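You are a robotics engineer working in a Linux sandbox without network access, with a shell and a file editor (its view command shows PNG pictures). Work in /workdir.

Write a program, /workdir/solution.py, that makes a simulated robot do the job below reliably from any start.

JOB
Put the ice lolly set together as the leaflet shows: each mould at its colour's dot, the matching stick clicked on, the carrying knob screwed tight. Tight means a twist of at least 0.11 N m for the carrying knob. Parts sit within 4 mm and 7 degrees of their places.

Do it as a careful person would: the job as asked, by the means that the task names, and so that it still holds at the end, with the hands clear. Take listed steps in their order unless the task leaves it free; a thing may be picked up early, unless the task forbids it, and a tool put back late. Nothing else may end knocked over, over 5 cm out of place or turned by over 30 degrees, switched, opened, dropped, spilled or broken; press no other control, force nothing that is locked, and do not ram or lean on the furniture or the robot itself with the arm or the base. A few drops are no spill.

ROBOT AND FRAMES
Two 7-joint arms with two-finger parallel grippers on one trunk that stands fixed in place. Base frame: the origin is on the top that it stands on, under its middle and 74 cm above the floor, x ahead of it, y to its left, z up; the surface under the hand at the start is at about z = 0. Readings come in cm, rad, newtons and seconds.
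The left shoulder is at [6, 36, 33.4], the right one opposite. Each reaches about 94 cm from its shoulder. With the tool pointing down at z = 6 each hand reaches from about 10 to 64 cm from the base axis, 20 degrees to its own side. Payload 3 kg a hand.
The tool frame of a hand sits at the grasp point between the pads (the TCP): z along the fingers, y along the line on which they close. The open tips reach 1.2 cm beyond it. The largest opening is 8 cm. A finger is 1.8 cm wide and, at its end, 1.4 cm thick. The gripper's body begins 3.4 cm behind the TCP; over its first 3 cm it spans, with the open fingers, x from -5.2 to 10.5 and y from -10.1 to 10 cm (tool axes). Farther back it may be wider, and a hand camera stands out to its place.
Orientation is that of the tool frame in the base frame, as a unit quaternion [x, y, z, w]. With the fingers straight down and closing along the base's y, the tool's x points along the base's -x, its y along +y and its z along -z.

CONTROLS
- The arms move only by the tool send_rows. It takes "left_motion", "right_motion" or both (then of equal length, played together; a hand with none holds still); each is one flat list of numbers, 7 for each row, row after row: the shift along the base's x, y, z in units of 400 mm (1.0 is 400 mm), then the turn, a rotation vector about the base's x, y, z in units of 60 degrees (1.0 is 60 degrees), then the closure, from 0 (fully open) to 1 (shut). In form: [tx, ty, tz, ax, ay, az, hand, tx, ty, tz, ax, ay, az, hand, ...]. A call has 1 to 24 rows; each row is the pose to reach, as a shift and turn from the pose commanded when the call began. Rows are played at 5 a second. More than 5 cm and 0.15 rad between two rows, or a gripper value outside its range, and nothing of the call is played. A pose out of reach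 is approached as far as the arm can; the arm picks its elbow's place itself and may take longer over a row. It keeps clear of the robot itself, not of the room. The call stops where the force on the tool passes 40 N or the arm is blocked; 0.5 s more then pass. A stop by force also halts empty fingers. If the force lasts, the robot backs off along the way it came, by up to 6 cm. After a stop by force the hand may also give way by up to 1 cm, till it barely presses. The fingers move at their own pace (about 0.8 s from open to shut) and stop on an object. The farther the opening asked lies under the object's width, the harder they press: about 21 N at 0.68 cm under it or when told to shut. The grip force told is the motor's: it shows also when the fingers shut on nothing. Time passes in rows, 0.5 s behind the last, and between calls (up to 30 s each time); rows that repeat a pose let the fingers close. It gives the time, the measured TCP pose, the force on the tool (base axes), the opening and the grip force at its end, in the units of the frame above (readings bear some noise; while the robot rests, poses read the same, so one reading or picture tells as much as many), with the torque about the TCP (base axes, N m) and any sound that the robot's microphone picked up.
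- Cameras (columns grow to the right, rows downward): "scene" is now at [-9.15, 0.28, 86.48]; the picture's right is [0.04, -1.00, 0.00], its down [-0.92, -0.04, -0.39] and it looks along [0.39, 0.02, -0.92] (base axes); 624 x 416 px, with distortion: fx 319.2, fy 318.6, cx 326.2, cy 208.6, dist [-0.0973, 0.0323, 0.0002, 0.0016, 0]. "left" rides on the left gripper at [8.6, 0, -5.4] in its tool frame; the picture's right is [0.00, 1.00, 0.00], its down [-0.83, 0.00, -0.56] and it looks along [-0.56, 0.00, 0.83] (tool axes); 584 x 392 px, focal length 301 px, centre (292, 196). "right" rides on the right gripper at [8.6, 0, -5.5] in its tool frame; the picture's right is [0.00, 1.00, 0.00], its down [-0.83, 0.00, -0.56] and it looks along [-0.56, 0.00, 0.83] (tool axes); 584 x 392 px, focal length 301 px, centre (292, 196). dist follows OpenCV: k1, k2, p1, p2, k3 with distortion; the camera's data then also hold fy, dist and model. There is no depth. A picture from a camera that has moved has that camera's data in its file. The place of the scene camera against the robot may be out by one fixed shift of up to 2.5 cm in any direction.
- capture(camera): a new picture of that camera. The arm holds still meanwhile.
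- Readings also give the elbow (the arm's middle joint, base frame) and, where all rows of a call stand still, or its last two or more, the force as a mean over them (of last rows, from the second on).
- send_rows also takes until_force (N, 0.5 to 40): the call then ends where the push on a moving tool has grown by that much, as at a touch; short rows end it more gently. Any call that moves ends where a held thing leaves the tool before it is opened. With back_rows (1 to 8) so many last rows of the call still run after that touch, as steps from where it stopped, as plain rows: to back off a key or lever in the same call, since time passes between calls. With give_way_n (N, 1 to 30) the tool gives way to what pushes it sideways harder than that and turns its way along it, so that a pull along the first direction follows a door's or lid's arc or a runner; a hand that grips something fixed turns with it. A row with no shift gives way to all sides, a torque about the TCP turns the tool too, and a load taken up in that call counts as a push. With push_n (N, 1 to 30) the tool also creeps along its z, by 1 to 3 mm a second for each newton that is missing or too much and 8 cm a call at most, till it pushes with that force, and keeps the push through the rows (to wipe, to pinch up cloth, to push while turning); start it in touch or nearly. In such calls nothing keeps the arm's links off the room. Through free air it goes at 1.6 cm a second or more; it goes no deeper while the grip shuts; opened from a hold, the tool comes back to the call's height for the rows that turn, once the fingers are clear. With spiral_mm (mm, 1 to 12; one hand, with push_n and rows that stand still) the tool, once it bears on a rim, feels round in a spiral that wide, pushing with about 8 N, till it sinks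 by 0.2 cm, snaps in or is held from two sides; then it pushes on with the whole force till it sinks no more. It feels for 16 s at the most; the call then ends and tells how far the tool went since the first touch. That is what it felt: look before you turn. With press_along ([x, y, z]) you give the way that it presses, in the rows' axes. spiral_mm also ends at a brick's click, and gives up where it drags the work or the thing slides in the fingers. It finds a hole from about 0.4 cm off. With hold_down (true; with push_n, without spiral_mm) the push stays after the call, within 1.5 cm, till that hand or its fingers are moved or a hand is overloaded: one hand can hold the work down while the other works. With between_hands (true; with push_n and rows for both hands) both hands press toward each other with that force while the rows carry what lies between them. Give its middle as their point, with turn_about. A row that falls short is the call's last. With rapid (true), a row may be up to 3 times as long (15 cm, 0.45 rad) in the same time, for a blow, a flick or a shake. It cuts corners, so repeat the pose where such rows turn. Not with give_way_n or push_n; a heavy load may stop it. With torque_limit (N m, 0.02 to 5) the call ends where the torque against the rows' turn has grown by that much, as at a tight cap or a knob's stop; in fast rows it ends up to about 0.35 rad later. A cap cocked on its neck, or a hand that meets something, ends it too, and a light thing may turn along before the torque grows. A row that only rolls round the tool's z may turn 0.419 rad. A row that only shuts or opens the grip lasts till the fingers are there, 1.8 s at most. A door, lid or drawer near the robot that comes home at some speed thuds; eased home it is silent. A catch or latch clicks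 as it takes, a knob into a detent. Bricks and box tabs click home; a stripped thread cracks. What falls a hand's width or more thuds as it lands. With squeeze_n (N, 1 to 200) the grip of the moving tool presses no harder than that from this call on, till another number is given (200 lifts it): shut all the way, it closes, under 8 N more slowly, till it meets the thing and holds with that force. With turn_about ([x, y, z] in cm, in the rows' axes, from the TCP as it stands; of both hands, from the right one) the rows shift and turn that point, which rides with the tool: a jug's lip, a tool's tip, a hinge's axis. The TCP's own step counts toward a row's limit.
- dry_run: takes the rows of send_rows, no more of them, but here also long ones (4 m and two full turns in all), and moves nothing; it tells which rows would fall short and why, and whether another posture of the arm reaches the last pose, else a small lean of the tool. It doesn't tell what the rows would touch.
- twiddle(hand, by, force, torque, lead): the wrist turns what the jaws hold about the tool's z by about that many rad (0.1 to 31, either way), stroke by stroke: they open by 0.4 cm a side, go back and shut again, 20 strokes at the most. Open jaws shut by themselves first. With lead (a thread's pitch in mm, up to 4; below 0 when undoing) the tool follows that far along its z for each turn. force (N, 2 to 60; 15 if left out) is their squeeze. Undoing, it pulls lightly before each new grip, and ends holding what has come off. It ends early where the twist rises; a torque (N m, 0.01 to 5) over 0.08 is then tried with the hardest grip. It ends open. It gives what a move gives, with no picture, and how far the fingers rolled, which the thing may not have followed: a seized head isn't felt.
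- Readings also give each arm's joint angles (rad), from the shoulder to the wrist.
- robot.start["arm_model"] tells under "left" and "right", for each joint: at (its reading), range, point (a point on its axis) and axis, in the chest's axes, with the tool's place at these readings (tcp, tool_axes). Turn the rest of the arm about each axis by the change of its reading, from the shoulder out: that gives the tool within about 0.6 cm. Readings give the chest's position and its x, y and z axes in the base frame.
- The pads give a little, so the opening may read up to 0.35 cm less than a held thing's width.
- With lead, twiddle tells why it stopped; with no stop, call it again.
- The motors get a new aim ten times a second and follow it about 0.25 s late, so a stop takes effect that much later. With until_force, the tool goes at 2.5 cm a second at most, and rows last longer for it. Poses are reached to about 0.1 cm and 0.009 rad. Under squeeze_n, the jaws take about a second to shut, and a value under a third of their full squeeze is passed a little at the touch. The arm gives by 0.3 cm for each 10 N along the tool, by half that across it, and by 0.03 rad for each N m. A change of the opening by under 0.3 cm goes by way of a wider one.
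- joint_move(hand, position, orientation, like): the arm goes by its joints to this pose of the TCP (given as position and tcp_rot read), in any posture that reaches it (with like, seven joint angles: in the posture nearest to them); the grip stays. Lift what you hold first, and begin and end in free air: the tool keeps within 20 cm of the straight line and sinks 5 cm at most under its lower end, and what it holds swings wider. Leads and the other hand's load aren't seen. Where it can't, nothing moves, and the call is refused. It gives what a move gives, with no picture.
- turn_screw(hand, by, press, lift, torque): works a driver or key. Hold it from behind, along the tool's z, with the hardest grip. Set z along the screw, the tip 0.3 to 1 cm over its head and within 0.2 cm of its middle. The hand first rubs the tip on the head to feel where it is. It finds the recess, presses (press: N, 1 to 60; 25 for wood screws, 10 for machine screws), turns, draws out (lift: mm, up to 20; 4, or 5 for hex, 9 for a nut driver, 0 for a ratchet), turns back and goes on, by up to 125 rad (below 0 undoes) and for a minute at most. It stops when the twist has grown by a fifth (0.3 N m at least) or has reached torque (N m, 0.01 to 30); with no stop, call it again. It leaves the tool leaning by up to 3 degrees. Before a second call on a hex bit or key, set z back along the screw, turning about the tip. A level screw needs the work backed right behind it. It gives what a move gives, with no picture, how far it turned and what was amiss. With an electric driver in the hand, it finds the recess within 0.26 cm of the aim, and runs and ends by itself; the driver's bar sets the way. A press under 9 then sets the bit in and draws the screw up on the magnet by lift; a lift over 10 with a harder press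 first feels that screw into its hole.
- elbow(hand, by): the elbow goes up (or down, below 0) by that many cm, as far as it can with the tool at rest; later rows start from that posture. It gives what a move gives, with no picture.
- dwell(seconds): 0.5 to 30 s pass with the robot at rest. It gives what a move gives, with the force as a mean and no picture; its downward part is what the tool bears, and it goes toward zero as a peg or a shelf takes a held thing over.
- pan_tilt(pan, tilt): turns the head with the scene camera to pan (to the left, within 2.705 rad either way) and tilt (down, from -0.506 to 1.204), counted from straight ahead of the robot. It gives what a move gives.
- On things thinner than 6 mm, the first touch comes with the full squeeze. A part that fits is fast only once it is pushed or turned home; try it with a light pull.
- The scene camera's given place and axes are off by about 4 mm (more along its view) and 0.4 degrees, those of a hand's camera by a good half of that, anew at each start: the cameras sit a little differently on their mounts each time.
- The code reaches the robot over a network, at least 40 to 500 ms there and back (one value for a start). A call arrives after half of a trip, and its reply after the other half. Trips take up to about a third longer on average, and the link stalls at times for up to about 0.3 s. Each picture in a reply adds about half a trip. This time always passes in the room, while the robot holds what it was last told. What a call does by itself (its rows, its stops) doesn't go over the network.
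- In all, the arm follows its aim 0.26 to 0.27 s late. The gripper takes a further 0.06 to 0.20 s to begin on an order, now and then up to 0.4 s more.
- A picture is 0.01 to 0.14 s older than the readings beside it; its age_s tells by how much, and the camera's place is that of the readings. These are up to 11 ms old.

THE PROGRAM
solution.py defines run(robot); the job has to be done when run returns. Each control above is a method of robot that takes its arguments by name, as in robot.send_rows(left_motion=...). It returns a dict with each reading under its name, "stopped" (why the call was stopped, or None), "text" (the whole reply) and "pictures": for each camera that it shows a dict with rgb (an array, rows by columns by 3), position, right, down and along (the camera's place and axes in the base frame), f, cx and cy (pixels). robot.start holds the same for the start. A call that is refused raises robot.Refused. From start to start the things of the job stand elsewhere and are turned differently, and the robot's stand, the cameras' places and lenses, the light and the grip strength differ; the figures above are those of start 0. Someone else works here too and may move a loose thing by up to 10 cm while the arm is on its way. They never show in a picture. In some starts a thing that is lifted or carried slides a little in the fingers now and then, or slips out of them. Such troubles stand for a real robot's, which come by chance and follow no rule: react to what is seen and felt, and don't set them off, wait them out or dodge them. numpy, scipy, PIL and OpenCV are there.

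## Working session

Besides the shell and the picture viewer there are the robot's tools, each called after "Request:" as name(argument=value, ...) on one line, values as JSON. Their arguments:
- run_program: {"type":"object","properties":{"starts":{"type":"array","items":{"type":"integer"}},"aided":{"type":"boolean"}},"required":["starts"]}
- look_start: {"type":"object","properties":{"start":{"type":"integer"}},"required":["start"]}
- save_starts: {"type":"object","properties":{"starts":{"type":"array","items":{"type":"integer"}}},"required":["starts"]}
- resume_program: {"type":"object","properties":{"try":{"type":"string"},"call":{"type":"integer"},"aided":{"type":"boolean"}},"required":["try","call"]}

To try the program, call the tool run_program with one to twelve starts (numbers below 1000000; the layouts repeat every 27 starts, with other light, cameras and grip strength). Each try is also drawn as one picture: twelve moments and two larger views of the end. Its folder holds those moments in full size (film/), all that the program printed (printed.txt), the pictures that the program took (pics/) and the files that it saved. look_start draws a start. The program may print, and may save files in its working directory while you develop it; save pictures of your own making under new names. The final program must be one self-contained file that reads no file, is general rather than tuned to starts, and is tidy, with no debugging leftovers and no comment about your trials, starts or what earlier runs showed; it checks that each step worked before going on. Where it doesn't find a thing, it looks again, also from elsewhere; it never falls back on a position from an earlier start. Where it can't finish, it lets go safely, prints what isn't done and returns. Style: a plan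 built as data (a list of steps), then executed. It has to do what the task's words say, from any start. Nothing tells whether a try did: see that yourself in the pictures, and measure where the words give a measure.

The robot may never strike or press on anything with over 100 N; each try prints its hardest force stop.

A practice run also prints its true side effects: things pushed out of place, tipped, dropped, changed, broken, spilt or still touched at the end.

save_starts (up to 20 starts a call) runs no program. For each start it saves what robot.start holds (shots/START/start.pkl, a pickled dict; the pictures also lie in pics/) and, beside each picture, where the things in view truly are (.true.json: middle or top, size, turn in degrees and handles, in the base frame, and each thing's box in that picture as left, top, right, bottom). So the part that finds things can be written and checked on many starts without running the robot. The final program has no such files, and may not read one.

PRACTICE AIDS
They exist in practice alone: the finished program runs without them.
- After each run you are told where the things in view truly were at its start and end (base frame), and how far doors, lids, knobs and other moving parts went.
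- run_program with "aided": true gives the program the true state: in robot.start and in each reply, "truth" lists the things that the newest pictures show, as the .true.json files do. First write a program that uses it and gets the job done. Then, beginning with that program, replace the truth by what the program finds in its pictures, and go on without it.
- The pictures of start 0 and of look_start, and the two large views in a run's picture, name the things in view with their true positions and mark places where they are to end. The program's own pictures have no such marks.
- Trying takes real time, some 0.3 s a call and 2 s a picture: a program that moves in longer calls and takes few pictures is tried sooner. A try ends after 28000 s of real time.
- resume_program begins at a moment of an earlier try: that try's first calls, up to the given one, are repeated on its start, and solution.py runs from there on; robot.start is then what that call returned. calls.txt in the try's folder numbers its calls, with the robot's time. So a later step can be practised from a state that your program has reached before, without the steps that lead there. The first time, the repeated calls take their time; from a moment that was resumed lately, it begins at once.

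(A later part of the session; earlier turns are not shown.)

```bash
cd /workdir && cat src/00_head.py src/10_geometry.py src/20_arm.py src/30_space.py
```

```text
"""Puts the ice lolly set together: six moulds, six sticks and the carrying knob."""

import contextlib
import functools
import itertools
from collections import namedtuple

import cv2
import numpy as np
from scipy import ndimage
from scipy.sparse.csgraph import dijkstra
from scipy.spatial.transform import Rotation
# ----------------------------------------------------------------------------
# Poses and solids.  Lengths are in cm; a pose is a 4 x 4 matrix, and most
# functions take whole stacks of them.
# ----------------------------------------------------------------------------

EX, EY, EZ = np.eye(3)


def unit(v):
    v = np.asarray(v, float)
    return v / np.maximum(np.linalg.norm(v, axis=-1, keepdims=True), 1e-9)


def length(v):
    return np.linalg.norm(v, axis=-1)


def pose(rotation=np.eye(3), position=(0, 0, 0)):
    shape = np.broadcast_shapes(np.shape(rotation)[:-2], np.shape(position)[:-1])
    T = np.zeros(shape + (4, 4))
    T[..., :3, :3], T[..., :3, 3], T[..., 3, 3] = rotation, position, 1
    return T


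def shift(*position):
    return pose(position=position if len(position) == 3 else position[0])


def turn(axis, angle):
    """The turn about coordinate axis 0, 1 or 2."""
    i, j = (axis + 1) % 3, (axis + 2) % 3
    T = np.zeros(np.shape(angle) + (4, 4))
    T[..., axis, axis] = T[..., 3, 3] = 1
    T[..., i, i] = T[..., j, j] = np.cos(angle)
    T[..., j, i] = np.sin(angle)
    T[..., i, j] = -T[..., j, i]
    return T


def flat_pose(x, y, yaw, z=0.0):
    return shift(np.stack(np.broadcast_arrays(x, y, z), -1)) @ turn(2, yaw)


def inverse(T):
    back = np.swapaxes(T[..., :3, :3], -1, -2)
    return pose(back, -(back @ T[..., :3, 3:])[..., 0])


def apply(T, points):
    """Points (n, 3) moved by poses (..., 4, 4) give (..., n, 3)."""
    return np.asarray(points, float) @ np.swapaxes(T[..., :3, :3], -1, -2) + T[..., None, :3, 3]


def rotation_of(vector):
    vector = np.asarray(vector, float)
    return Rotation.from_rotvec(vector.reshape(-1, 3)).as_matrix().reshape(vector.shape + (3,))


def difference(A, B):
    """Shift and rotation vector, in the outer frame, that lead from A to B."""
    R = B[..., :3, :3] @ np.swapaxes(A[..., :3, :3], -1, -2)
    spin = Rotation.from_matrix(R.reshape(-1, 3, 3)).as_rotvec().reshape(R.shape[:-1])
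    return np.concatenate([B[..., :3, 3] - A[..., :3, 3], spin], -1)


def nudged(T, step):
    """The opposite of difference: T shifted and turned about its own origin."""
    step = np.asarray(step, float)
    return pose(rotation_of(step[..., 3:]) @ T[..., :3, :3], T[..., :3, 3] + step[..., :3])


def apart(A, B):
    """Distance and angle between two poses."""
    step = difference(A, B)
    return length(step[..., :3]), length(step[..., 3:])


def frame_along(z, x_hint):
    z = unit(z)
    y = unit(np.cross(z, np.asarray(x_hint) + [1e-4, 2e-4, 3e-4]))
    return pose(np.stack([np.cross(y, z), y, z], -1))


def sphere_points(count):
    k = np.arange(count) + 0.5
    z, angle = 1 - 2 * k / count, k * np.pi * (3 - 5 ** 0.5)
    return np.stack([np.sqrt(1 - z * z) * np.cos(angle), np.sqrt(1 - z * z) * np.sin(angle), z], -1)


CORNERS = np.array(list(itertools.product((-1, 1), repeat=3)), float)


class Boxes:
    """A set of boxes: poses (..., n, 4, 4) and half sizes (n, 3)."""

    def __init__(self, T=np.zeros((0, 4, 4)), half=np.zeros((0, 3))):
        self.T, self.half = T, half

    @staticmethod
    def spanning(*spans):
        """From (x0, x1, y0, y1, z0, z1) for each box."""
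        spans = np.array(spans, float).reshape(-1, 3, 2)
        return Boxes(shift(spans.mean(-1)), np.abs(spans[..., 1] - spans[..., 0]) / 2)

    def __len__(self):
        return len(self.half)

    def __add__(self, other):
        return Boxes(np.concatenate([self.T, other.T]), np.concatenate([self.half, other.half]))

    def __getitem__(self, which):
        return Boxes(self.T[which], self.half[which])

    def at(self, T):
        return Boxes(T[..., None, :, :] @ self.T, self.half)

    def grown(self, by):
        return Boxes(self.T, self.half + by)

    def corners(self):
        return apply(self.T, CORNERS * self.half[:, None])

    def local(self, points):
        """Points (..., 3) in the frame of every box: (..., n, 3)."""
        back = inverse(self.T)
        flat = points.reshape(-1, 3) @ back[:, :3, :3].reshape(-1, 3).T + back[:, :3, 3].ravel()
        return flat.reshape(points.shape[:-1] + (len(self), 3))

    def distances(self, points):
        """Signed distance of points (..., 3) to every box: (..., n)."""
        d = np.abs(self.local(points)) - self.half
        deepest = np.maximum(np.maximum(d[..., 0], d[..., 1]), d[..., 2])
        np.maximum(d, 0, out=d)
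        return np.sqrt(np.einsum("...i,...i", d, d)) + np.minimum(deepest, 0)

    def near(self, point, reach):
        return self[self.distances(np.asarray(point, float)) < reach]

    def hides(self, eye, points):
        """Whether a box lies on the line of sight to each point."""
        start = self.local(eye)
        ray = self.local(points) - start + 1e-9
        a, b = (-self.half - start) / ray, (self.half - start) / ray
        enter, leave = np.minimum(a, b).max(-1), np.maximum(a, b).min(-1)
        return ((enter < leave) & (enter < 1) & (leave > 0)).any(-1)

    def gap(self, moving, enough=3.0):
        """Lower bound of the distance to each of a stack of box sets; below 0 they overlap."""
        if not len(self) or not len(moving):
            return np.full(moving.T.shape[:-3], 99.0)
        gaps = self.distances(moving.T[..., :3, 3]) - length(moving.half)[:, None]
        close = np.nonzero(gaps < enough)
        M = inverse(self.T)[close[-1]] @ moving.T[close[:-1]]
        a, b = self.half[close[-1]], moving.half[close[-2]]
        R, t = M[:, :3, :3], M[:, :3, 3]
        size = np.abs(R)
        best = np.maximum(np.abs(t) - a - np.einsum("nij,nj->ni", size, b),
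                          np.abs(np.einsum("nij,ni->nj", R, t)) - b - np.einsum("nij,ni->nj", size, a))
        one, two = [1, 2, 0], [2, 0, 1]
        across = (np.abs(t[:, two, None] * R[:, one] - t[:, one, None] * R[:, two])
                  - a[:, one, None] * size[:, two] - a[:, two, None] * size[:, one]
                  - b[:, None, one] * size[:, :, two] - b[:, None, two] * size[:, :, one])
        sine = np.sqrt(np.maximum(1 - R * R, 1e-9))
        across = np.where(sine > 0.05, across / sine, -99)
        gaps[close] = np.maximum(np.maximum(best.max(-1), across.max((-1, -2))), gaps[close])
        return gaps.min((-1, -2))


def joined(sets):
    return sum(sets, Boxes())
# ----------------------------------------------------------------------------
# The arms: kinematics and shape.
# ----------------------------------------------------------------------------

HANDS = ("left", "right")
WIDEST = 8.0

# From each joint to the next, with the arm stretched upward; the last ends at the TCP.
LINKS = np.array([[0, 0, 0], [0, 0, 0], [0, 0, 0], [8.25, 0, 31.6], [-8.25, 0, 38.4],
                  [0, 0, 0], [-8.8, 0, 20.7]])

# Balls that fill the right arm (link, x, y, z, radius); the left is its mirror image.
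ARM_BALLS = np.array([
    [0, 0, 0, -29, 6.8], [0, 0, 0, -23, 6.4], [0, 0, 0, -17, 6.0], [0, 0, -1.5, -11, 6.0],
    [0, 0, -5, -5.5, 5.8], [0, 0, -7.3, 0, 5.9], [0, 0, 0, 0, 6.0], [0, 0, 7.3, 0, 5.9],
    [1, 0, 5, 5.5, 5.8], [1, 0, 1.5, 11, 6.0], [1, 0, 0, 17, 6.0],
    [2, 0, 0, 22, 5.9], [2, 3, -2.5, 26.5, 5.7],
    [3, 0, -5.8, 0, 5.6], [3, 0, 0, 0, 5.6], [3, 0, 5.8, 0, 5.6], [3, -5, 2.5, 5, 5.6],
    [3, -8.25, 0, 10, 5.8], [4, 0, 0, -23, 5.6],
    [4, 0, 4.5, -18.5, 4.6], [4, 0, 7.5, -14, 3.8], [4, 0, 8.5, -10, 3.9], [4, 0, 8.8, -5.5, 4.2],
    [4, 0, 8.2, 0, 5.1], [4, 0, 3, 0, 5.0], [5, 0, 0, 0, 4.8], [5, -4.5, 0, 0, 4.7],
    [5, -8.8, 0, -5, 4.5], [5, -8.8, 0, 0, 4.6], [5, -8.8, 0, 4, 4.6]])
BALL_LINK = ARM_BALLS[:, 0].astype(int)
BALL_RADIUS = ARM_BALLS[:, 4]
ROOT_BALLS, INNER_BALLS = slice(0, 10), slice(0, 23)
MOVING_BALLS, FAR_BALLS = slice(4, None), slice(22, None)

GRIPPER_BODY = Boxes.spanning(
    (-2.05, 2.05, -10.2, 10.2, -11.6, -3.4), (-5.2, -2, -1.6, 1.6, -7.9, -4.1),
    (7.4, 11.2, -1.4, 1.4, -8.2, -4.5), (2, 8, -0.7, 0.7, -9.9, -6.8),
    (-3.2, 3.2, -2.6, 2.6, -11, -9.2), (-4.4, 4.4, -2.4, 2.4, -16, -10.8),
    (-3.5, 3.5, -3.8, 3.8, -16, -10.8), (-2.2, 2.2, -9.2, 9.2, -15, -11.2))
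SHUT_GRIPPER = GRIPPER_BODY + Boxes.spanning(*[
    (-width, width, side * inner, side * outer, low, high) for side in (-1, 1)
    for width, inner, outer, low, high in ((0.9, 0, 1.45, -0.9, 1.2), (1.0, 0.8, 2.1, -2.0, -0.9),
                                           (1.05, 0.8, 2.7, -3.4, -2.0))])
FINGER_SIDES = np.outer([0] * len(GRIPPER_BODY) + [-1] * 3 + [1] * 3, EY)


def gripper(opening):
    return Boxes(shift(np.multiply.outer(opening, FINGER_SIDES / 2)) @ SHUT_GRIPPER.T, SHUT_GRIPPER.half)


def backed(tool, by):
    """The tool drawn back along its fingers."""
    return tool @ shift(0, 0, -by)


def raised(T, by):
    return shift(0, 0, by) @ T


class Arm:
    """Geometry of one arm.  Joint values are as the robot reads them."""

    def __init__(self, model, chest):
        self.shoulder = np.array(model["point"][0]) + chest
        self.mirror = np.sign(model["axis"][0][2])
        self.signs = np.where(np.arange(7) % 2, 1, self.mirror)
        self.low, self.high = np.array(model["range"]).T
        self.ball_places = ARM_BALLS[:, 1:4] * [1, self.mirror, 1]
        self.foot = Boxes.spanning((-15.5, 3, -9.8, 9.8, 0, 2), (-15.5, 0, -7.5, 7.5, 0, 12),
                                   (0, 7.3, -5.5, 5.5, 0, 3)).at(shift(self.shoulder * [1, 1, 0]))

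    def frames(self, q):
        angles = np.asarray(q) * self.signs
        T, frames = shift(self.shoulder), []
        for i in range(7):
            step = turn(1 if i % 2 else 2, angles[..., i])
            step[..., :3, 3] = LINKS[i]
            T = T @ step
            frames.append(T)
        return np.stack(frames, -3)

    def tool(self, q):
        return self.frames(q)[..., 6, :, :]

    def balls(self, frames):
        F = frames[..., BALL_LINK, :3, :]
        return np.einsum("...ij,...j->...i", F[..., :3], self.ball_places) + F[..., 3]

    def slack(self, q):
        """How far the joints are from their ends, and the elbow from folding or stretching."""
        ends = np.minimum(q - self.low, self.high - q).min(-1)
        folded = self.high[3] - q[..., 3] - 0.1 * np.sin(q[..., 4]) ** 2
        return np.minimum(ends, np.minimum(folded, q[..., 3] - 0.62))

    def postures(self, tools, margin=0.1):
        """Joint values that reach each pose, one for every few degrees of the last joint.

        Returns the postures and the number of the pose that each belongs to.
        """
        rolls = np.arange(self.low[6] + margin, self.high[6] - margin, 0.11) * self.mirror
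        index, q7 = (a.ravel() for a in np.meshgrid(np.arange(len(tools)), rolls, indexing="ij"))
        R6 = tools[index, :3, :3] @ turn(2, -q7)[:, :3, :3]
        wrist = tools[index, :3, 3] - R6 @ LINKS[6] - self.shoulder
        upper, fore = length(LINKS[3]), length(LINKS[4])
        cosine = (length(wrist) ** 2 - upper ** 2 - fore ** 2) / (2 * upper * fore)
        q4 = np.arccos(np.clip(cosine, -1, 1)) + np.arccos(LINKS[3] @ LINKS[4] / (upper * fore))
        in_forearm = turn(1, -q4)[:, :3, :3] @ LINKS[3] + LINKS[4]
        in_hand = np.einsum("nji,nj->ni", R6, wrist)
        ratio = in_forearm[:, 2] / np.hypot(in_hand[:, 0], in_hand[:, 2])
        keep = (cosine < 1) & (q4 < self.high[3]) & (np.abs(ratio) < 1)
        index, q7, q4, R6, in_forearm, in_hand, ratio = (
            a[keep] for a in (index, q7, q4, R6, in_forearm, in_hand, ratio))
        found = []
        for bend in (1, -1):
            q6 = bend * np.arccos(ratio) - np.arctan2(in_hand[:, 0], in_hand[:, 2])
            ahead = np.cos(q6) * in_hand[:, 0] + np.sin(q6) * in_hand[:, 2]
            q5 = np.arctan2(0, in_forearm[:, 0]) - np.arctan2(in_hand[:, 1], ahead)
            R3 = R6 @ (turn(1, -q6) @ turn(2, -q5) @ turn(1, -q4))[:, :3, :3]
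            for s in (1, -1):
                found.append(np.stack([np.arctan2(s * R3[:, 1, 2], s * R3[:, 0, 2]),
                                       s * np.arccos(np.clip(R3[:, 2, 2], -1, 1)),
                                       np.arctan2(s * R3[:, 2, 1], -s * R3[:, 2, 0]),
                                       q4, q5, q6, q7], -1))
        q = (np.concatenate(found) * self.signs - self.low) % (2 * np.pi) + self.low
        keep = (self.slack(q) > margin) & (np.abs(q[:, [0, 2]]).max(-1) < 2.2)
        return q[keep], np.tile(index, 4)[keep]

    def follow(self, q, goal, rounds=5):
        """The postures nearest to q that reach the goals, and whether they do."""
        q = np.array(q, float)
        weight = np.array([1, 1, 1, 30, 30, 30.0])
        for _ in range(rounds):
            F = self.frames(q)
            axes = np.where((np.arange(7) % 2)[:, None], F[..., :3, 1], F[..., :3, 2]) * self.signs[:, None]
            J = np.concatenate([np.cross(axes, F[..., 6:, :3, 3] - F[..., :3, 3]), axes], -1) * weight
            error = difference(F[..., 6, :, :], goal) * weight
            step = (J @ np.linalg.solve(np.swapaxes(J, -1, -2) @ J + 0.5 * np.eye(6), error[..., None]))[..., 0]
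            q += step * np.minimum(1, 0.5 / (np.abs(step).max(-1, keepdims=True) + 1e-9))
        distance, angle = apart(self.tool(q), goal)
        return q, (distance < 0.1) & (angle < 0.01)

    def awkwardness(self, q):
        """Low for an upright elbow, a plain wrist and joints far from their ends."""
        return (0.25 * q[..., 2] ** 2 + 0.06 * q[..., 4] ** 2
                + 6 * np.maximum(0.25 - self.slack(q), 0) + 0.5 * np.maximum(0.2 - np.abs(q[..., 5]), 0))
# ----------------------------------------------------------------------------
# Finding a way.
# ----------------------------------------------------------------------------

TRAVEL_MARGIN = 2.0
ELBOW_PLAY = 1.0


class Space:
    """What one arm, with the boxes that its tool carries, has to keep clear of."""

    def __init__(self, arm, carried, solids, balls=np.zeros((0, 3))):
        self.arm, self.carried, self.solids, self.balls = arm, carried, solids, balls

    def clearance(self, q):
        """The least distance for each posture; distances to the arm itself count double."""
        frames = self.arm.frames(q)
        tool, balls = frames[:, 6], self.arm.balls(frames)
        moving, radius = balls[:, MOVING_BALLS], BALL_RADIUS[MOVING_BALLS, None]
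        own = [self.arm.foot.gap(self.carried.at(tool)),
               length(balls[:, FAR_BALLS, None] - balls[:, None, ROOT_BALLS])
               - BALL_RADIUS[FAR_BALLS, None] - BALL_RADIUS[ROOT_BALLS],
               self.carried.distances(apply(inverse(tool), balls[:, INNER_BALLS]))
               - BALL_RADIUS[INNER_BALLS, None]]
        gaps = [self.solids.distances(moving) - radius - ELBOW_PLAY,
                self.solids.gap(self.carried.at(tool))] + [2 * gap for gap in own]
        if len(self.balls):
            others = BALL_RADIUS[:len(self.balls)]
            gaps += [length(moving[:, :, None] - self.balls) - radius - others - ELBOW_PLAY,
                     self.carried.distances(apply(inverse(tool), self.balls)) - others[:, None]]
        return np.min([gap.reshape(len(q), -1).min(1) for gap in gaps], 0)

    def between(self, a, b):
        """Postures on the straight way from a to b, about 2 cm apart."""
        tools = self.arm.frames(np.linspace(a, b, 5))
        distance, angle = apart(tools[:-1], tools[1:])
        return np.linspace(a, b, 3 + int((distance + 11 * angle).sum(0).max() / 2))

    def retreats(self, q):
        """Postures like q with the tool lifted or drawn back."""
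        tool = self.arm.tool(q)
        goals = [raised(backed(tool, back), up) for up, back in ((0, 5), (6, 0), (0, 12), (14, 0), (26, 0))]
        return self.arm.follow(np.tile(q, (len(goals), 1)), np.array(goals), rounds=4)[0]

    def route(self, start, goal, dice, barred=()):
        """Postures to go through, each on a straight way from the one before, or None."""
        ends = np.array([start, goal])
        at_ends, end_tools = self.clearance(ends), self.arm.tool(ends)

        def free(q, growth):
            distance, angle = apart(self.arm.tool(q)[:, None], end_tools)
            needed = (at_ends - 0.15 + growth * (distance + 5 * angle)).min(1)
            near_barred = [np.abs(q - other).max(1) < 0.12 for other in barred if np.abs(other - ends).max(1).min() > 0.12]
            return ((self.clearance(q) > np.minimum(needed, TRAVEL_MARGIN))
                    & (self.arm.slack(q) > min(0.05, self.arm.slack(ends).min() - 0.02))
                    & ~np.any(near_barred, 0))

        if free(self.between(start, goal), 0.2).all():
            return [goal]
        ups = np.concatenate([self.retreats(q) for q in (start, goal, ends.mean(0))])
        for count, spread, growth in ((0, 0, 0.2), (60, 0.3, 0.1), (200, 0.6, 0.05), (300, 1.0, 0.0)):
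            a, b = (ups[dice.integers(len(ups), size=count)] for _ in range(2))
            nodes = np.concatenate([ups, a + (b - a) * dice.random((count, 1))
                                    + spread * dice.normal(size=(count, 7))])
            nodes = np.concatenate([ends, nodes[free(nodes, growth)][:90]])
            way = self.shortest(nodes, lambda q: free(q, growth).all())
            if way is not None:
                return way
        return None

    def shortest(self, nodes, passes, tries=150):
        """The shortest way from the first node to the second; only promising legs are tested."""
        cost = np.abs(nodes[:, None] - nodes).max(-1) + 0.3 * length(nodes[:, None] - nodes) + 0.7
        passed = set()
        for _ in range(tries):
            before = dijkstra(cost, indices=0, return_predecessors=True)[1]
            if before[1] < 0:
                return None
            way = [1]
            while way[0]:
                way.insert(0, before[way[0]])
            for i, j in zip(way, way[1:]):
                if (i, j) not in passed and not passes(self.between(nodes[i], nodes[j])):
                    cost[i, j] = cost[j, i] = np.inf
                    break
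                passed.add((i, j))
            else:
                return list(nodes[way[1:]])
        return None

    def legs(self, a, b):
        """The straight way from a to b, cut into legs on which the tool strays little."""
        path = self.arm.tool(np.linspace(a, b, 15))[:, :3, 3]
        stray = length(path - np.linspace(path[0], path[-1], 15)).max()
        sink = min(path[0, 2], path[-1, 2]) - path[:, 2].min()
        if stray < 15 and sink < 3:
            return [b]
        return self.legs(a, (a + b) / 2) + self.legs((a + b) / 2, b)

    def reach(self, paths):
        """For each path of tool poses: the best posture to end it in, and what that costs."""
        best, costs = np.zeros((len(paths), 7)), np.full(len(paths), np.inf)
        if not len(paths):
            return best, costs
        q, index = self.arm.postures(paths[:, 0])
        order = np.lexsort((self.arm.awkwardness(q), index))
        rank = np.arange(len(order)) - np.searchsorted(index[order], index[order])
        chosen = order[np.isin(rank, (0, 2, 5, 9, 14, 21))]
        q, index, cost = q[chosen], index[chosen], np.zeros(len(chosen))
        for step in range(paths.shape[1]):
            if len(q):
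                q, reached = self.arm.follow(q, paths[index, step], rounds=4 if step else 0)
                gap = self.clearance(q)
                cost = np.maximum(cost, self.arm.awkwardness(q) + 0.5 * np.maximum(2 - gap, 0))
                good = reached & (gap > 0.3) & (self.arm.slack(q) > 0.07)
                q, index, cost = q[good], index[good], cost[good]
        order = np.argsort(-cost)
        best[index[order]], costs[index[order]] = q[order], cost[order]
        return best, costs

    def cheapest(self, q, cost):
        """The number of the cheapest posture with room around it, or None."""
        order = np.argsort(cost)[:3000]
        for first in range(0, len(order), 150):
            free = self.clearance(q[order[first:first + 150]]) > TRAVEL_MARGIN
            if free.any():
                return order[first + free.argmax()]
        return None
```

```bash
cd /workdir && cat src/40_things.py src/45_vision.py
```

```text
# ----------------------------------------------------------------------------
# The things of the job.  Each has its z along its upright axis and its x along
# its longer side.
# ----------------------------------------------------------------------------

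def rounded(width, depth, radius, z):
    """The outline of a rectangle with round corners."""
    angle = np.pi / 2 * (np.arange(4)[:, None] + np.linspace(0, 1, 4))
    corner = np.array([[1, 1], [-1, 1], [-1, -1], [1, -1]]) * [width / 2 - radius, depth / 2 - radius]
    xy = corner[:, None] + radius * np.stack([np.cos(angle), np.sin(angle)], -1)
    return np.column_stack([xy.reshape(-1, 2), np.full(16, z)])


def slab(width, depth, radius, low, high):
    return np.concatenate([rounded(width, depth, radius, z) for z in (low, high)])


def ring(radius, z, count=12):
    angle = 2 * np.pi * np.arange(count) / count
    return np.column_stack([radius * np.cos(angle), radius * np.sin(angle), np.full(count, z)])


def rod(radius, low, high):
    return np.concatenate([ring(radius, low), ring(radius, high)])


def tongue(width, thickness, root, tip):
    """A flat bar along z with a round end."""
    angle, out = np.linspace(0, np.pi, 7), np.sign(tip - root) * width / 2
    side = [(width / 2 * np.cos(a), tip - out + out * np.sin(a)) for a in angle]
    side += [(-width / 2, root), (width / 2, root)]
    return np.array([(x, y, z) for x, z in side for y in (-thickness / 2, thickness / 2)])


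class Shape:
    """Convex pieces, each given by its corners, and boxes that enclose them.

    The heights are those of its middle where it stands upright: on the table or in a holder.
    A hole is the outline of an opening that faces up.
    """

    def __init__(self, *pieces, boxes=None, heights=(), is_round=False, is_hole=False):
        self.pieces, self.heights, self.is_round, self.is_hole = pieces, heights, is_round, is_hole
        self.points = np.concatenate(pieces)
        self.boxes = boxes or Boxes.spanning(*[np.stack([p.min(0), p.max(0)], -1) for p in pieces])


COLOURS = ("red", "orange", "yellow", "green", "blue", "purple")

MOULD = Shape(np.concatenate([rounded(3.95, 1.95, 0.3, -4.0), rounded(4.6, 2.6, 0.5, 4.0)]),
              boxes=Boxes.spanning((-2.3, 2.3, -1.3, 1.3, 0, 4), (-2.12, 2.12, -1.12, 1.12, -4, 0)),
              heights=(4.0, 4.5, 6.2))
MOUTH = Shape(rounded(4.26, 2.26, 0.4, 4.0), is_hole=True)
STICK = Shape(tongue(1.2, 0.3, 0.3, -4.7), slab(3.8, 1.8, 0.3, 0.3, 0.9),
              slab(5.4, 3.2, 0.6, 0.9, 1.3), tongue(2.2, 1.2, 1.3, 4.7), heights=(4.7, 5.9, 7.6))
KNOB = Shape(rod(0.75, -5.15, -3.55), rod(0.6, -3.55, 3.45), rod(1.6, 3.45, 5.15),
             heights=(5.15, 5.65, 7.35), is_round=True)

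RACK_TOP, STUD_TOP, STAND_TOP, BLOCK_TOP = 5.14, 6.3, 6.8, 2.2
RACK = Shape(slab(22.6, 13.6, 0, 0, RACK_TOP), slab(0.7, 0.7, 0, RACK_TOP, STUD_TOP))
RACK_SLOTS = {colour: np.array([7.2 * (k % 3 - 1), 3.4 if k < 3 else -3.4, 0]) for k, colour in enumerate(COLOURS)}
RACK_DOTS = {colour: np.array([x, np.sign(y) * 5.75, RACK_TOP]) for colour, (x, y, _) in RACK_SLOTS.items()}
DOTS = {colour: Shape(ring(0.755, 0, 24) + dot) for colour, dot in RACK_DOTS.items()}

# The drying stand is a bridge: a plate on two walls.
STAND = Shape(slab(25, 17, 0, 0, STAND_TOP),
              boxes=Boxes.spanning((-12.5, 12.5, -8.5, 8.5, 6.1, STAND_TOP),
                                   (-12.5, -11.8, -8.5, 8.5, 0, 6.1), (11.8, 12.5, -8.5, 8.5, 0, 6.1)))
STAND_SLOTS = np.array([(x, y, 5.9) for x in (-7.8, 0, 7.8) for y in (-4, 4)])

# The leaflet stands like a tent; its printed side faces its -y.
LEAFLET_FOOT, LEAFLET_TOP = np.array([0, -9.65, 0]), np.array([0, 3.75, 26.5])
LEAFLET = Shape(
    np.array([edge + [x, 0, 0] for edge in (LEAFLET_FOOT, LEAFLET_TOP) for x in (-21, 21)]),
    boxes=(Boxes.spanning((-21, 21, 0, 0.6, 0, 29.7)).at(shift(LEAFLET_FOOT) @ turn(0, -0.468))
           + Boxes.spanning((-21, 21, -4, 9.65, 0, 9), (-21, 21, 0, 8, 9, 19), (-21, 21, 3, 6, 19, 26.5))))


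class Thing:
    """Something on the table.  Its pose is None while it is in a hand or its place is not known."""

    def __init__(self, name, shape, colour="white"):
        self.name, self.shape, self.colour = name, shape, colour
        self.pose = None

    def solids(self):
        return Boxes() if self.pose is None else self.shape.boxes.at(self.pose)


class Part(Thing):
    """A thing that belongs on the rack, at seat in the rack's frame."""

    def __init__(self, name, shape, colour, seat):
        super().__init__(name, shape, colour)
        self.seat, self.is_set = seat, False
        self.match, self.views, self.failed_grips = 0.0, [], []

    def forget(self):
        self.pose, self.match, self.views, self.is_set = None, 0.0, [], False

    def outlines(self):
        return [(shape, self.colour) for shape in ((MOULD, MOUTH) if self.shape is MOULD else (self.shape,))]
# ----------------------------------------------------------------------------
# Pictures, and fitting shapes to them.
# ----------------------------------------------------------------------------

# Hue, its tolerance (degrees) and the saturation from which a colour counts.
HUES = {"red": (0, 11, 0.36), "orange": (24, 11, 0.57), "yellow": (50, 13, 0.55),
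        "green": (128, 28, 0.26), "blue": (220, 18, 0.37), "purple": (266, 24, 0.22)}
WOOD_TINT = np.array([1.11, 1.0, 0.80])

PICTURE_DOWN = np.array([-0.8264, 0, -0.5631])
CAMERA_MOUNT = pose(np.stack([EY, PICTURE_DOWN, np.cross(EY, PICTURE_DOWN)], -1), (8.56, 0, -5.47))
MOUNT_SPREAD = np.array([0.13, 0.13, 0.27, 0.003, 0.003, 0.003])


def ramp(value, zero, one):
    return np.clip((value - zero) / (one - zero), 0, 1)


class Lens:
    """What has been learnt about one camera: how it sits on its mount, and its colour cast."""

    def __init__(self):
        self.offset = np.eye(4)
        self.gains = np.ones(3, np.float32)

    def balance(self, views):
        wood = np.concatenate([view.rgb[view.map("wood") > 0.5][::20] for view in views])
        if len(wood) > 100:
            self.gains = np.clip(WOOD_TINT / np.median((wood + 1) / (wood[:, 1:2] + 1), 0), 0.85, 1.15).astype(np.float32)
        for view in views:
            view.maps.clear()


class View:
    """A picture, with the parts of the robot that may be in it.

    The picture's own data and the tool's reading both tell where the camera is; they are averaged.
    """

    def __init__(self, picture, tool, lens, robot):
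        self.rgb = np.asarray(picture["rgb"], np.float32)
        self.given = pose(np.array([picture[k] for k in ("right", "down", "along")]).T, picture["position"])
        gap = difference(self.given, tool @ CAMERA_MOUNT)
        if length(gap[:3]) < 0.3:
            self.given = nudged(self.given, gap / 2)
        self.focus, self.centre = picture["f"], np.array([picture["cx"], picture["cy"]]) - 0.5
        self.lens, self.robot = lens, robot[robot.distances(self.given[:3, 3]) > 1.0]
        self.maps = {}

    def pose(self):
        return self.given @ self.lens.offset

    def eye(self):
        return self.pose()[:3, 3]

    def project(self, points):
        """Pixel of each point, and its depth."""
        camera = self.pose()
        local = (points - camera[:3, 3]) @ camera[:3, :3]
        return self.centre + self.focus * local[..., :2] / np.maximum(local[..., 2:], 0.1), local[..., 2]

    def on_plane(self, pixels, z):
        camera = self.pose()
        rays = np.column_stack([(pixels - self.centre) / self.focus, np.ones(len(pixels))]) @ camera[:3, :3].T
        return camera[:3, 3] + rays * ((z - camera[2, 3]) / np.minimum(rays[:, 2], -1e-3))[:, None]

    def frames(self, pixels, border=3):
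        return ((pixels > border) & (pixels < np.array(self.rgb.shape[1::-1]) - 1 - border)).all(-1)

    def shows(self, points, solids=Boxes()):
        pixels, depth = self.project(points)
        shown = self.frames(pixels) & (depth > 1)
        shown[shown] = ~(self.robot + solids).hides(self.eye(), points[shown])
        return shown

    def unmasked(self):
        """1 where the robot is not in the picture."""
        if "unmasked" not in self.maps:
            mask = np.ones(self.rgb.shape[:2], np.float32)
            for pixels, depth in zip(*self.project(self.robot.corners())):
                if (depth > 1.5).sum() > 3:
                    cv2.fillConvexPoly(mask, cv2.convexHull(pixels[depth > 1.5].astype(np.int32)), 0)
            self.maps["unmasked"] = mask
        return self.maps["unmasked"]

    def covered(self, solids):
        """1 where something stands before the table's top."""
        rows, columns = np.mgrid[2:self.rgb.shape[0]:4, 2:self.rgb.shape[1]:4]
        hidden = solids.hides(self.eye(), self.on_plane(np.column_stack([columns.ravel(), rows.ravel()]), 0.1))
        return cv2.resize(cv2.dilate(np.float32(hidden.reshape(rows.shape)), np.ones((3, 3))), self.rgb.shape[1::-1])

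    def specks(self, colour):
        """Like map, without the patches that are too large for a part."""
        if (colour, "specks") not in self.maps:
            sure = self.map(colour)
            size = int(6.5 * self.focus / max(self.eye()[2] - 9, 12) / 4) | 1
            large = cv2.morphologyEx(cv2.resize(sure, None, fx=0.25, fy=0.25, interpolation=cv2.INTER_AREA),
                                     cv2.MORPH_OPEN, cv2.getStructuringElement(cv2.MORPH_ELLIPSE, (size, size)))
            large = cv2.resize(cv2.dilate(large, np.ones((3, 3))), sure.shape[::-1])
            self.maps[colour, "specks"] = sure * ramp(large, 0.6, 0.2)
        return self.maps[colour, "specks"]

    def map(self, colour):
        """From 0 to 1 for each pixel: how surely it has that colour ("any" is any of the six)."""
        if "hsv" not in self.maps:
            self.maps["hsv"] = cv2.cvtColor(cv2.GaussianBlur(self.rgb, (0, 0), 0.5) * self.lens.gains,
                                            cv2.COLOR_RGB2HSV)
        if colour not in self.maps:
            hue, saturation, value = cv2.split(self.maps["hsv"])
            saturation = saturation * value / (value + 3)
            warmth = saturation * np.cos(np.radians(hue - 38))
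            if colour in HUES:
                middle, tolerance, least = HUES[colour]
                off = np.abs((hue - middle + 180) % 360 - 180)
                sure = ramp(off, tolerance + 4, tolerance - 3) * ramp(saturation, least - 0.08, least + 0.08)
            elif colour == "wood":
                sure = ramp(warmth, 0.13, 0.22) * ramp(saturation, 0.6, 0.5) * ramp(np.abs(hue - 39), 22, 15)
            elif colour == "paper":
                sure = ramp(saturation, 0.23, 0.13) * ramp(value, 40, 60)
            elif colour == "white":
                sure = ramp(warmth, 0.14, 0.04) * ramp(saturation, 0.36, 0.28) * ramp(value, 45, 70)
            else:
                sure = np.max([self.map(other) for other in COLOURS], 0)
            self.maps[colour] = sure.astype(np.float32)
        return self.maps[colour]


def sample(image, pixels):
    flat = np.float32(pixels).reshape(-1, 2)
    padded = np.resize(flat, (len(flat) // 512 + 1, 512, 2))
    values = cv2.remap(image, padded, None, cv2.INTER_LINEAR, borderMode=cv2.BORDER_REPLICATE)
    return values.reshape((-1,) + image.shape[2:])[:len(flat)].reshape(pixels.shape[:-1] + image.shape[2:])


def silhouette(view, shape, T):
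    """Points of a shape that lie on its outline in a picture, with the outward direction there."""
    hulls = []
    for piece in shape.pieces:
        pixels, depth = view.project(apply(T, piece))
        if depth.min() > 1:
            order = cv2.convexHull(np.float32(pixels), returnPoints=False).ravel()
            edge = pixels[np.roll(order, -1)] - pixels[order]
            hulls.append((piece[order], pixels[order], unit(edge[:, ::-1] * [1, -1]), length(edge)))
    spacing = max(2.0, sum(hull[3].sum() for hull in hulls) / 150)
    points, normals = [np.zeros((0, 3))], [np.zeros((0, 2))]
    for corners, pixels, outward, sides in hulls:
        ends = np.cumsum(sides)
        along = np.arange(spacing / 2, ends[-1], spacing)
        side = np.searchsorted(ends, along)
        share = (1 - (ends[side] - along) / sides[side])[:, None]
        at = corners[side] * (1 - share) + np.roll(corners, -1, 0)[side] * share
        beside = view.project(apply(T, at))[0] + 1.5 * outward[side]
        free = np.full(len(at), not shape.is_hole or unit(view.eye() - T[:3, 3]) @ T[:3, 2] > 0.4)
        for _, others, their_outward, _ in hulls:
            if others is not pixels:
                free &= (beside @ their_outward.T - (others * their_outward).sum(1)).max(1) > 0.5
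        points.append(at[free])
        normals.append(outward[side][free])
    return np.concatenate(points), np.concatenate(normals)


class Edges:
    """Where the outline of a shape really runs in one picture, looked for near where it should."""

    def __init__(self, view, shape, colour, T, solids, reach):
        points, normals = silhouette(view, shape, T)
        places = apply(T, points)
        pixels, depth = view.project(places)
        across = (normals @ view.pose()[:3, :2].T) * depth[:, None] / view.focus
        lifted = places + 0.3 * unit(view.eye() - places)
        shown = view.shows(lifted + 2 * across, solids) & view.shows(lifted - across, solids)
        self.view, self.points, self.normals = view, points[shown], normals[shown]
        self.pixels, self.weights, self.contrast = pixels[shown], np.zeros(0), np.zeros(0)
        if shown.any():
            self.trace(colour, shape.is_hole, int(np.clip(reach * view.focus / np.median(depth), 2, 25) * 2))

    def trace(self, colour, is_hole, half):
        steps = np.arange(-half - 6, half + 7) / 2
        lines = self.pixels[:, None] + steps[:, None] * self.normals[:, None]
        sure, rgb = sample(self.view.map(colour), lines), np.sqrt(sample(self.view.rgb, lines) + 8)

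        def moved(values, by):
            return values[:, 6 + by:values.shape[1] - 6 + by]

        inside = np.max([moved(sure, -2), moved(sure, -4), 0.8 * moved(sure, -6)], 0)
        if is_hole:
            light = np.log(rgb ** 2 @ [0.3, 0.59, 0.11])
            step = inside * ramp(moved(light, 2) - moved(light, -3), 0, 0.25)
            slope = np.maximum(moved(light, 1) - moved(light, -1), 0)
        else:
            step = np.maximum(inside - (moved(sure, 4) + moved(sure, 6)) / 2, 0)
            change = moved(rgb, 1) - moved(rgb, -1)
            slope = length(change - 0.6 * change.mean(-1, keepdims=True))
        fit = np.sqrt(step) * slope * np.exp(-0.5 * (steps[6:-6] / (0.45 * half)) ** 2)
        rows, best = np.arange(len(fit)), fit.argmax(1)
        window = np.clip(best[:, None] + np.arange(-3, 4), 0, 2 * half)
        peak = slope[rows[:, None], window]
        peak = np.maximum(peak - 0.5 * peak.max(1, keepdims=True), 0) + 1e-9
        offset = (peak * steps[6:-6][window]).sum(1) / peak.sum(1)
        self.pixels = self.pixels + offset[:, None] * self.normals
        self.weights, self.contrast = step[rows, best], step[:, half]

    def misses(self, T):
        """By how many pixels the outline misses each edge."""
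        return ((self.view.project(apply(T, self.points))[0] - self.pixels) * self.normals).sum(-1)


def settle(misses, weights, spread, prior, softness):
    """One robust step for parameters that are zero now; prior is where they are expected."""
    steps = np.vstack([np.zeros(len(spread)), 1e-4 * np.eye(len(spread))])
    values = misses(steps)
    now, slopes = values[0], (values[1:] - values[0]).T / 1e-4
    step = np.zeros(len(spread))
    for _ in range(3):
        trust = 0.5 * weights / (1 + ((now + slopes @ step) / softness) ** 2) / softness ** 2
        information = slopes.T @ (trust[:, None] * slopes) + np.diag(spread ** -2.0)
        step = np.linalg.solve(information, prior / spread ** 2 - slopes.T @ (trust * now))
    return step


ANY_POSE = np.array([3, 3, 3, 0.6, 0.6, 0.6])
UPRIGHT = np.array([3, 3, 1, 0.004, 0.004, 0.6])
ON_TABLE = np.array([3, 3, 1e-3, 1e-4, 1e-4, 0.3])


def fit(views, outlines, T, solids, spread=ANY_POSE, reaches=(1.0, 0.7, 0.5, 0.3, 0.2, 0.15), frame=np.eye(4)):
    """The pose near T at which coloured outlines match the pictures best, and those edges.

    The pose may vary by about spread, in shifts and turns along the axes of frame.
    """
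    expected, axes = T, np.kron(np.eye(2), frame[:3, :3])
    edges = []
    for reach in reaches:
        edges = [Edges(view, shape, colour, T, solids, reach) for view in views for shape, colour in outlines]
        edges = [found for found in edges if len(found.points)]
        if not edges:
            break
        step = settle(lambda steps: np.hstack([found.misses(nudged(T, steps @ axes.T)) for found in edges]),
                      np.concatenate([found.weights for found in edges]), spread,
                      difference(T, expected) @ axes, max(0.6, 4 * reach))
        T = nudged(T, axes @ step)
    return T, edges


def match(edges):
    """From 0 to 1: how much of an outline is really there.  A few points alone count for little."""
    contrast = np.concatenate([np.zeros(0)] + [found.contrast for found in edges])
    return contrast.sum() / (len(contrast) + 25)
```

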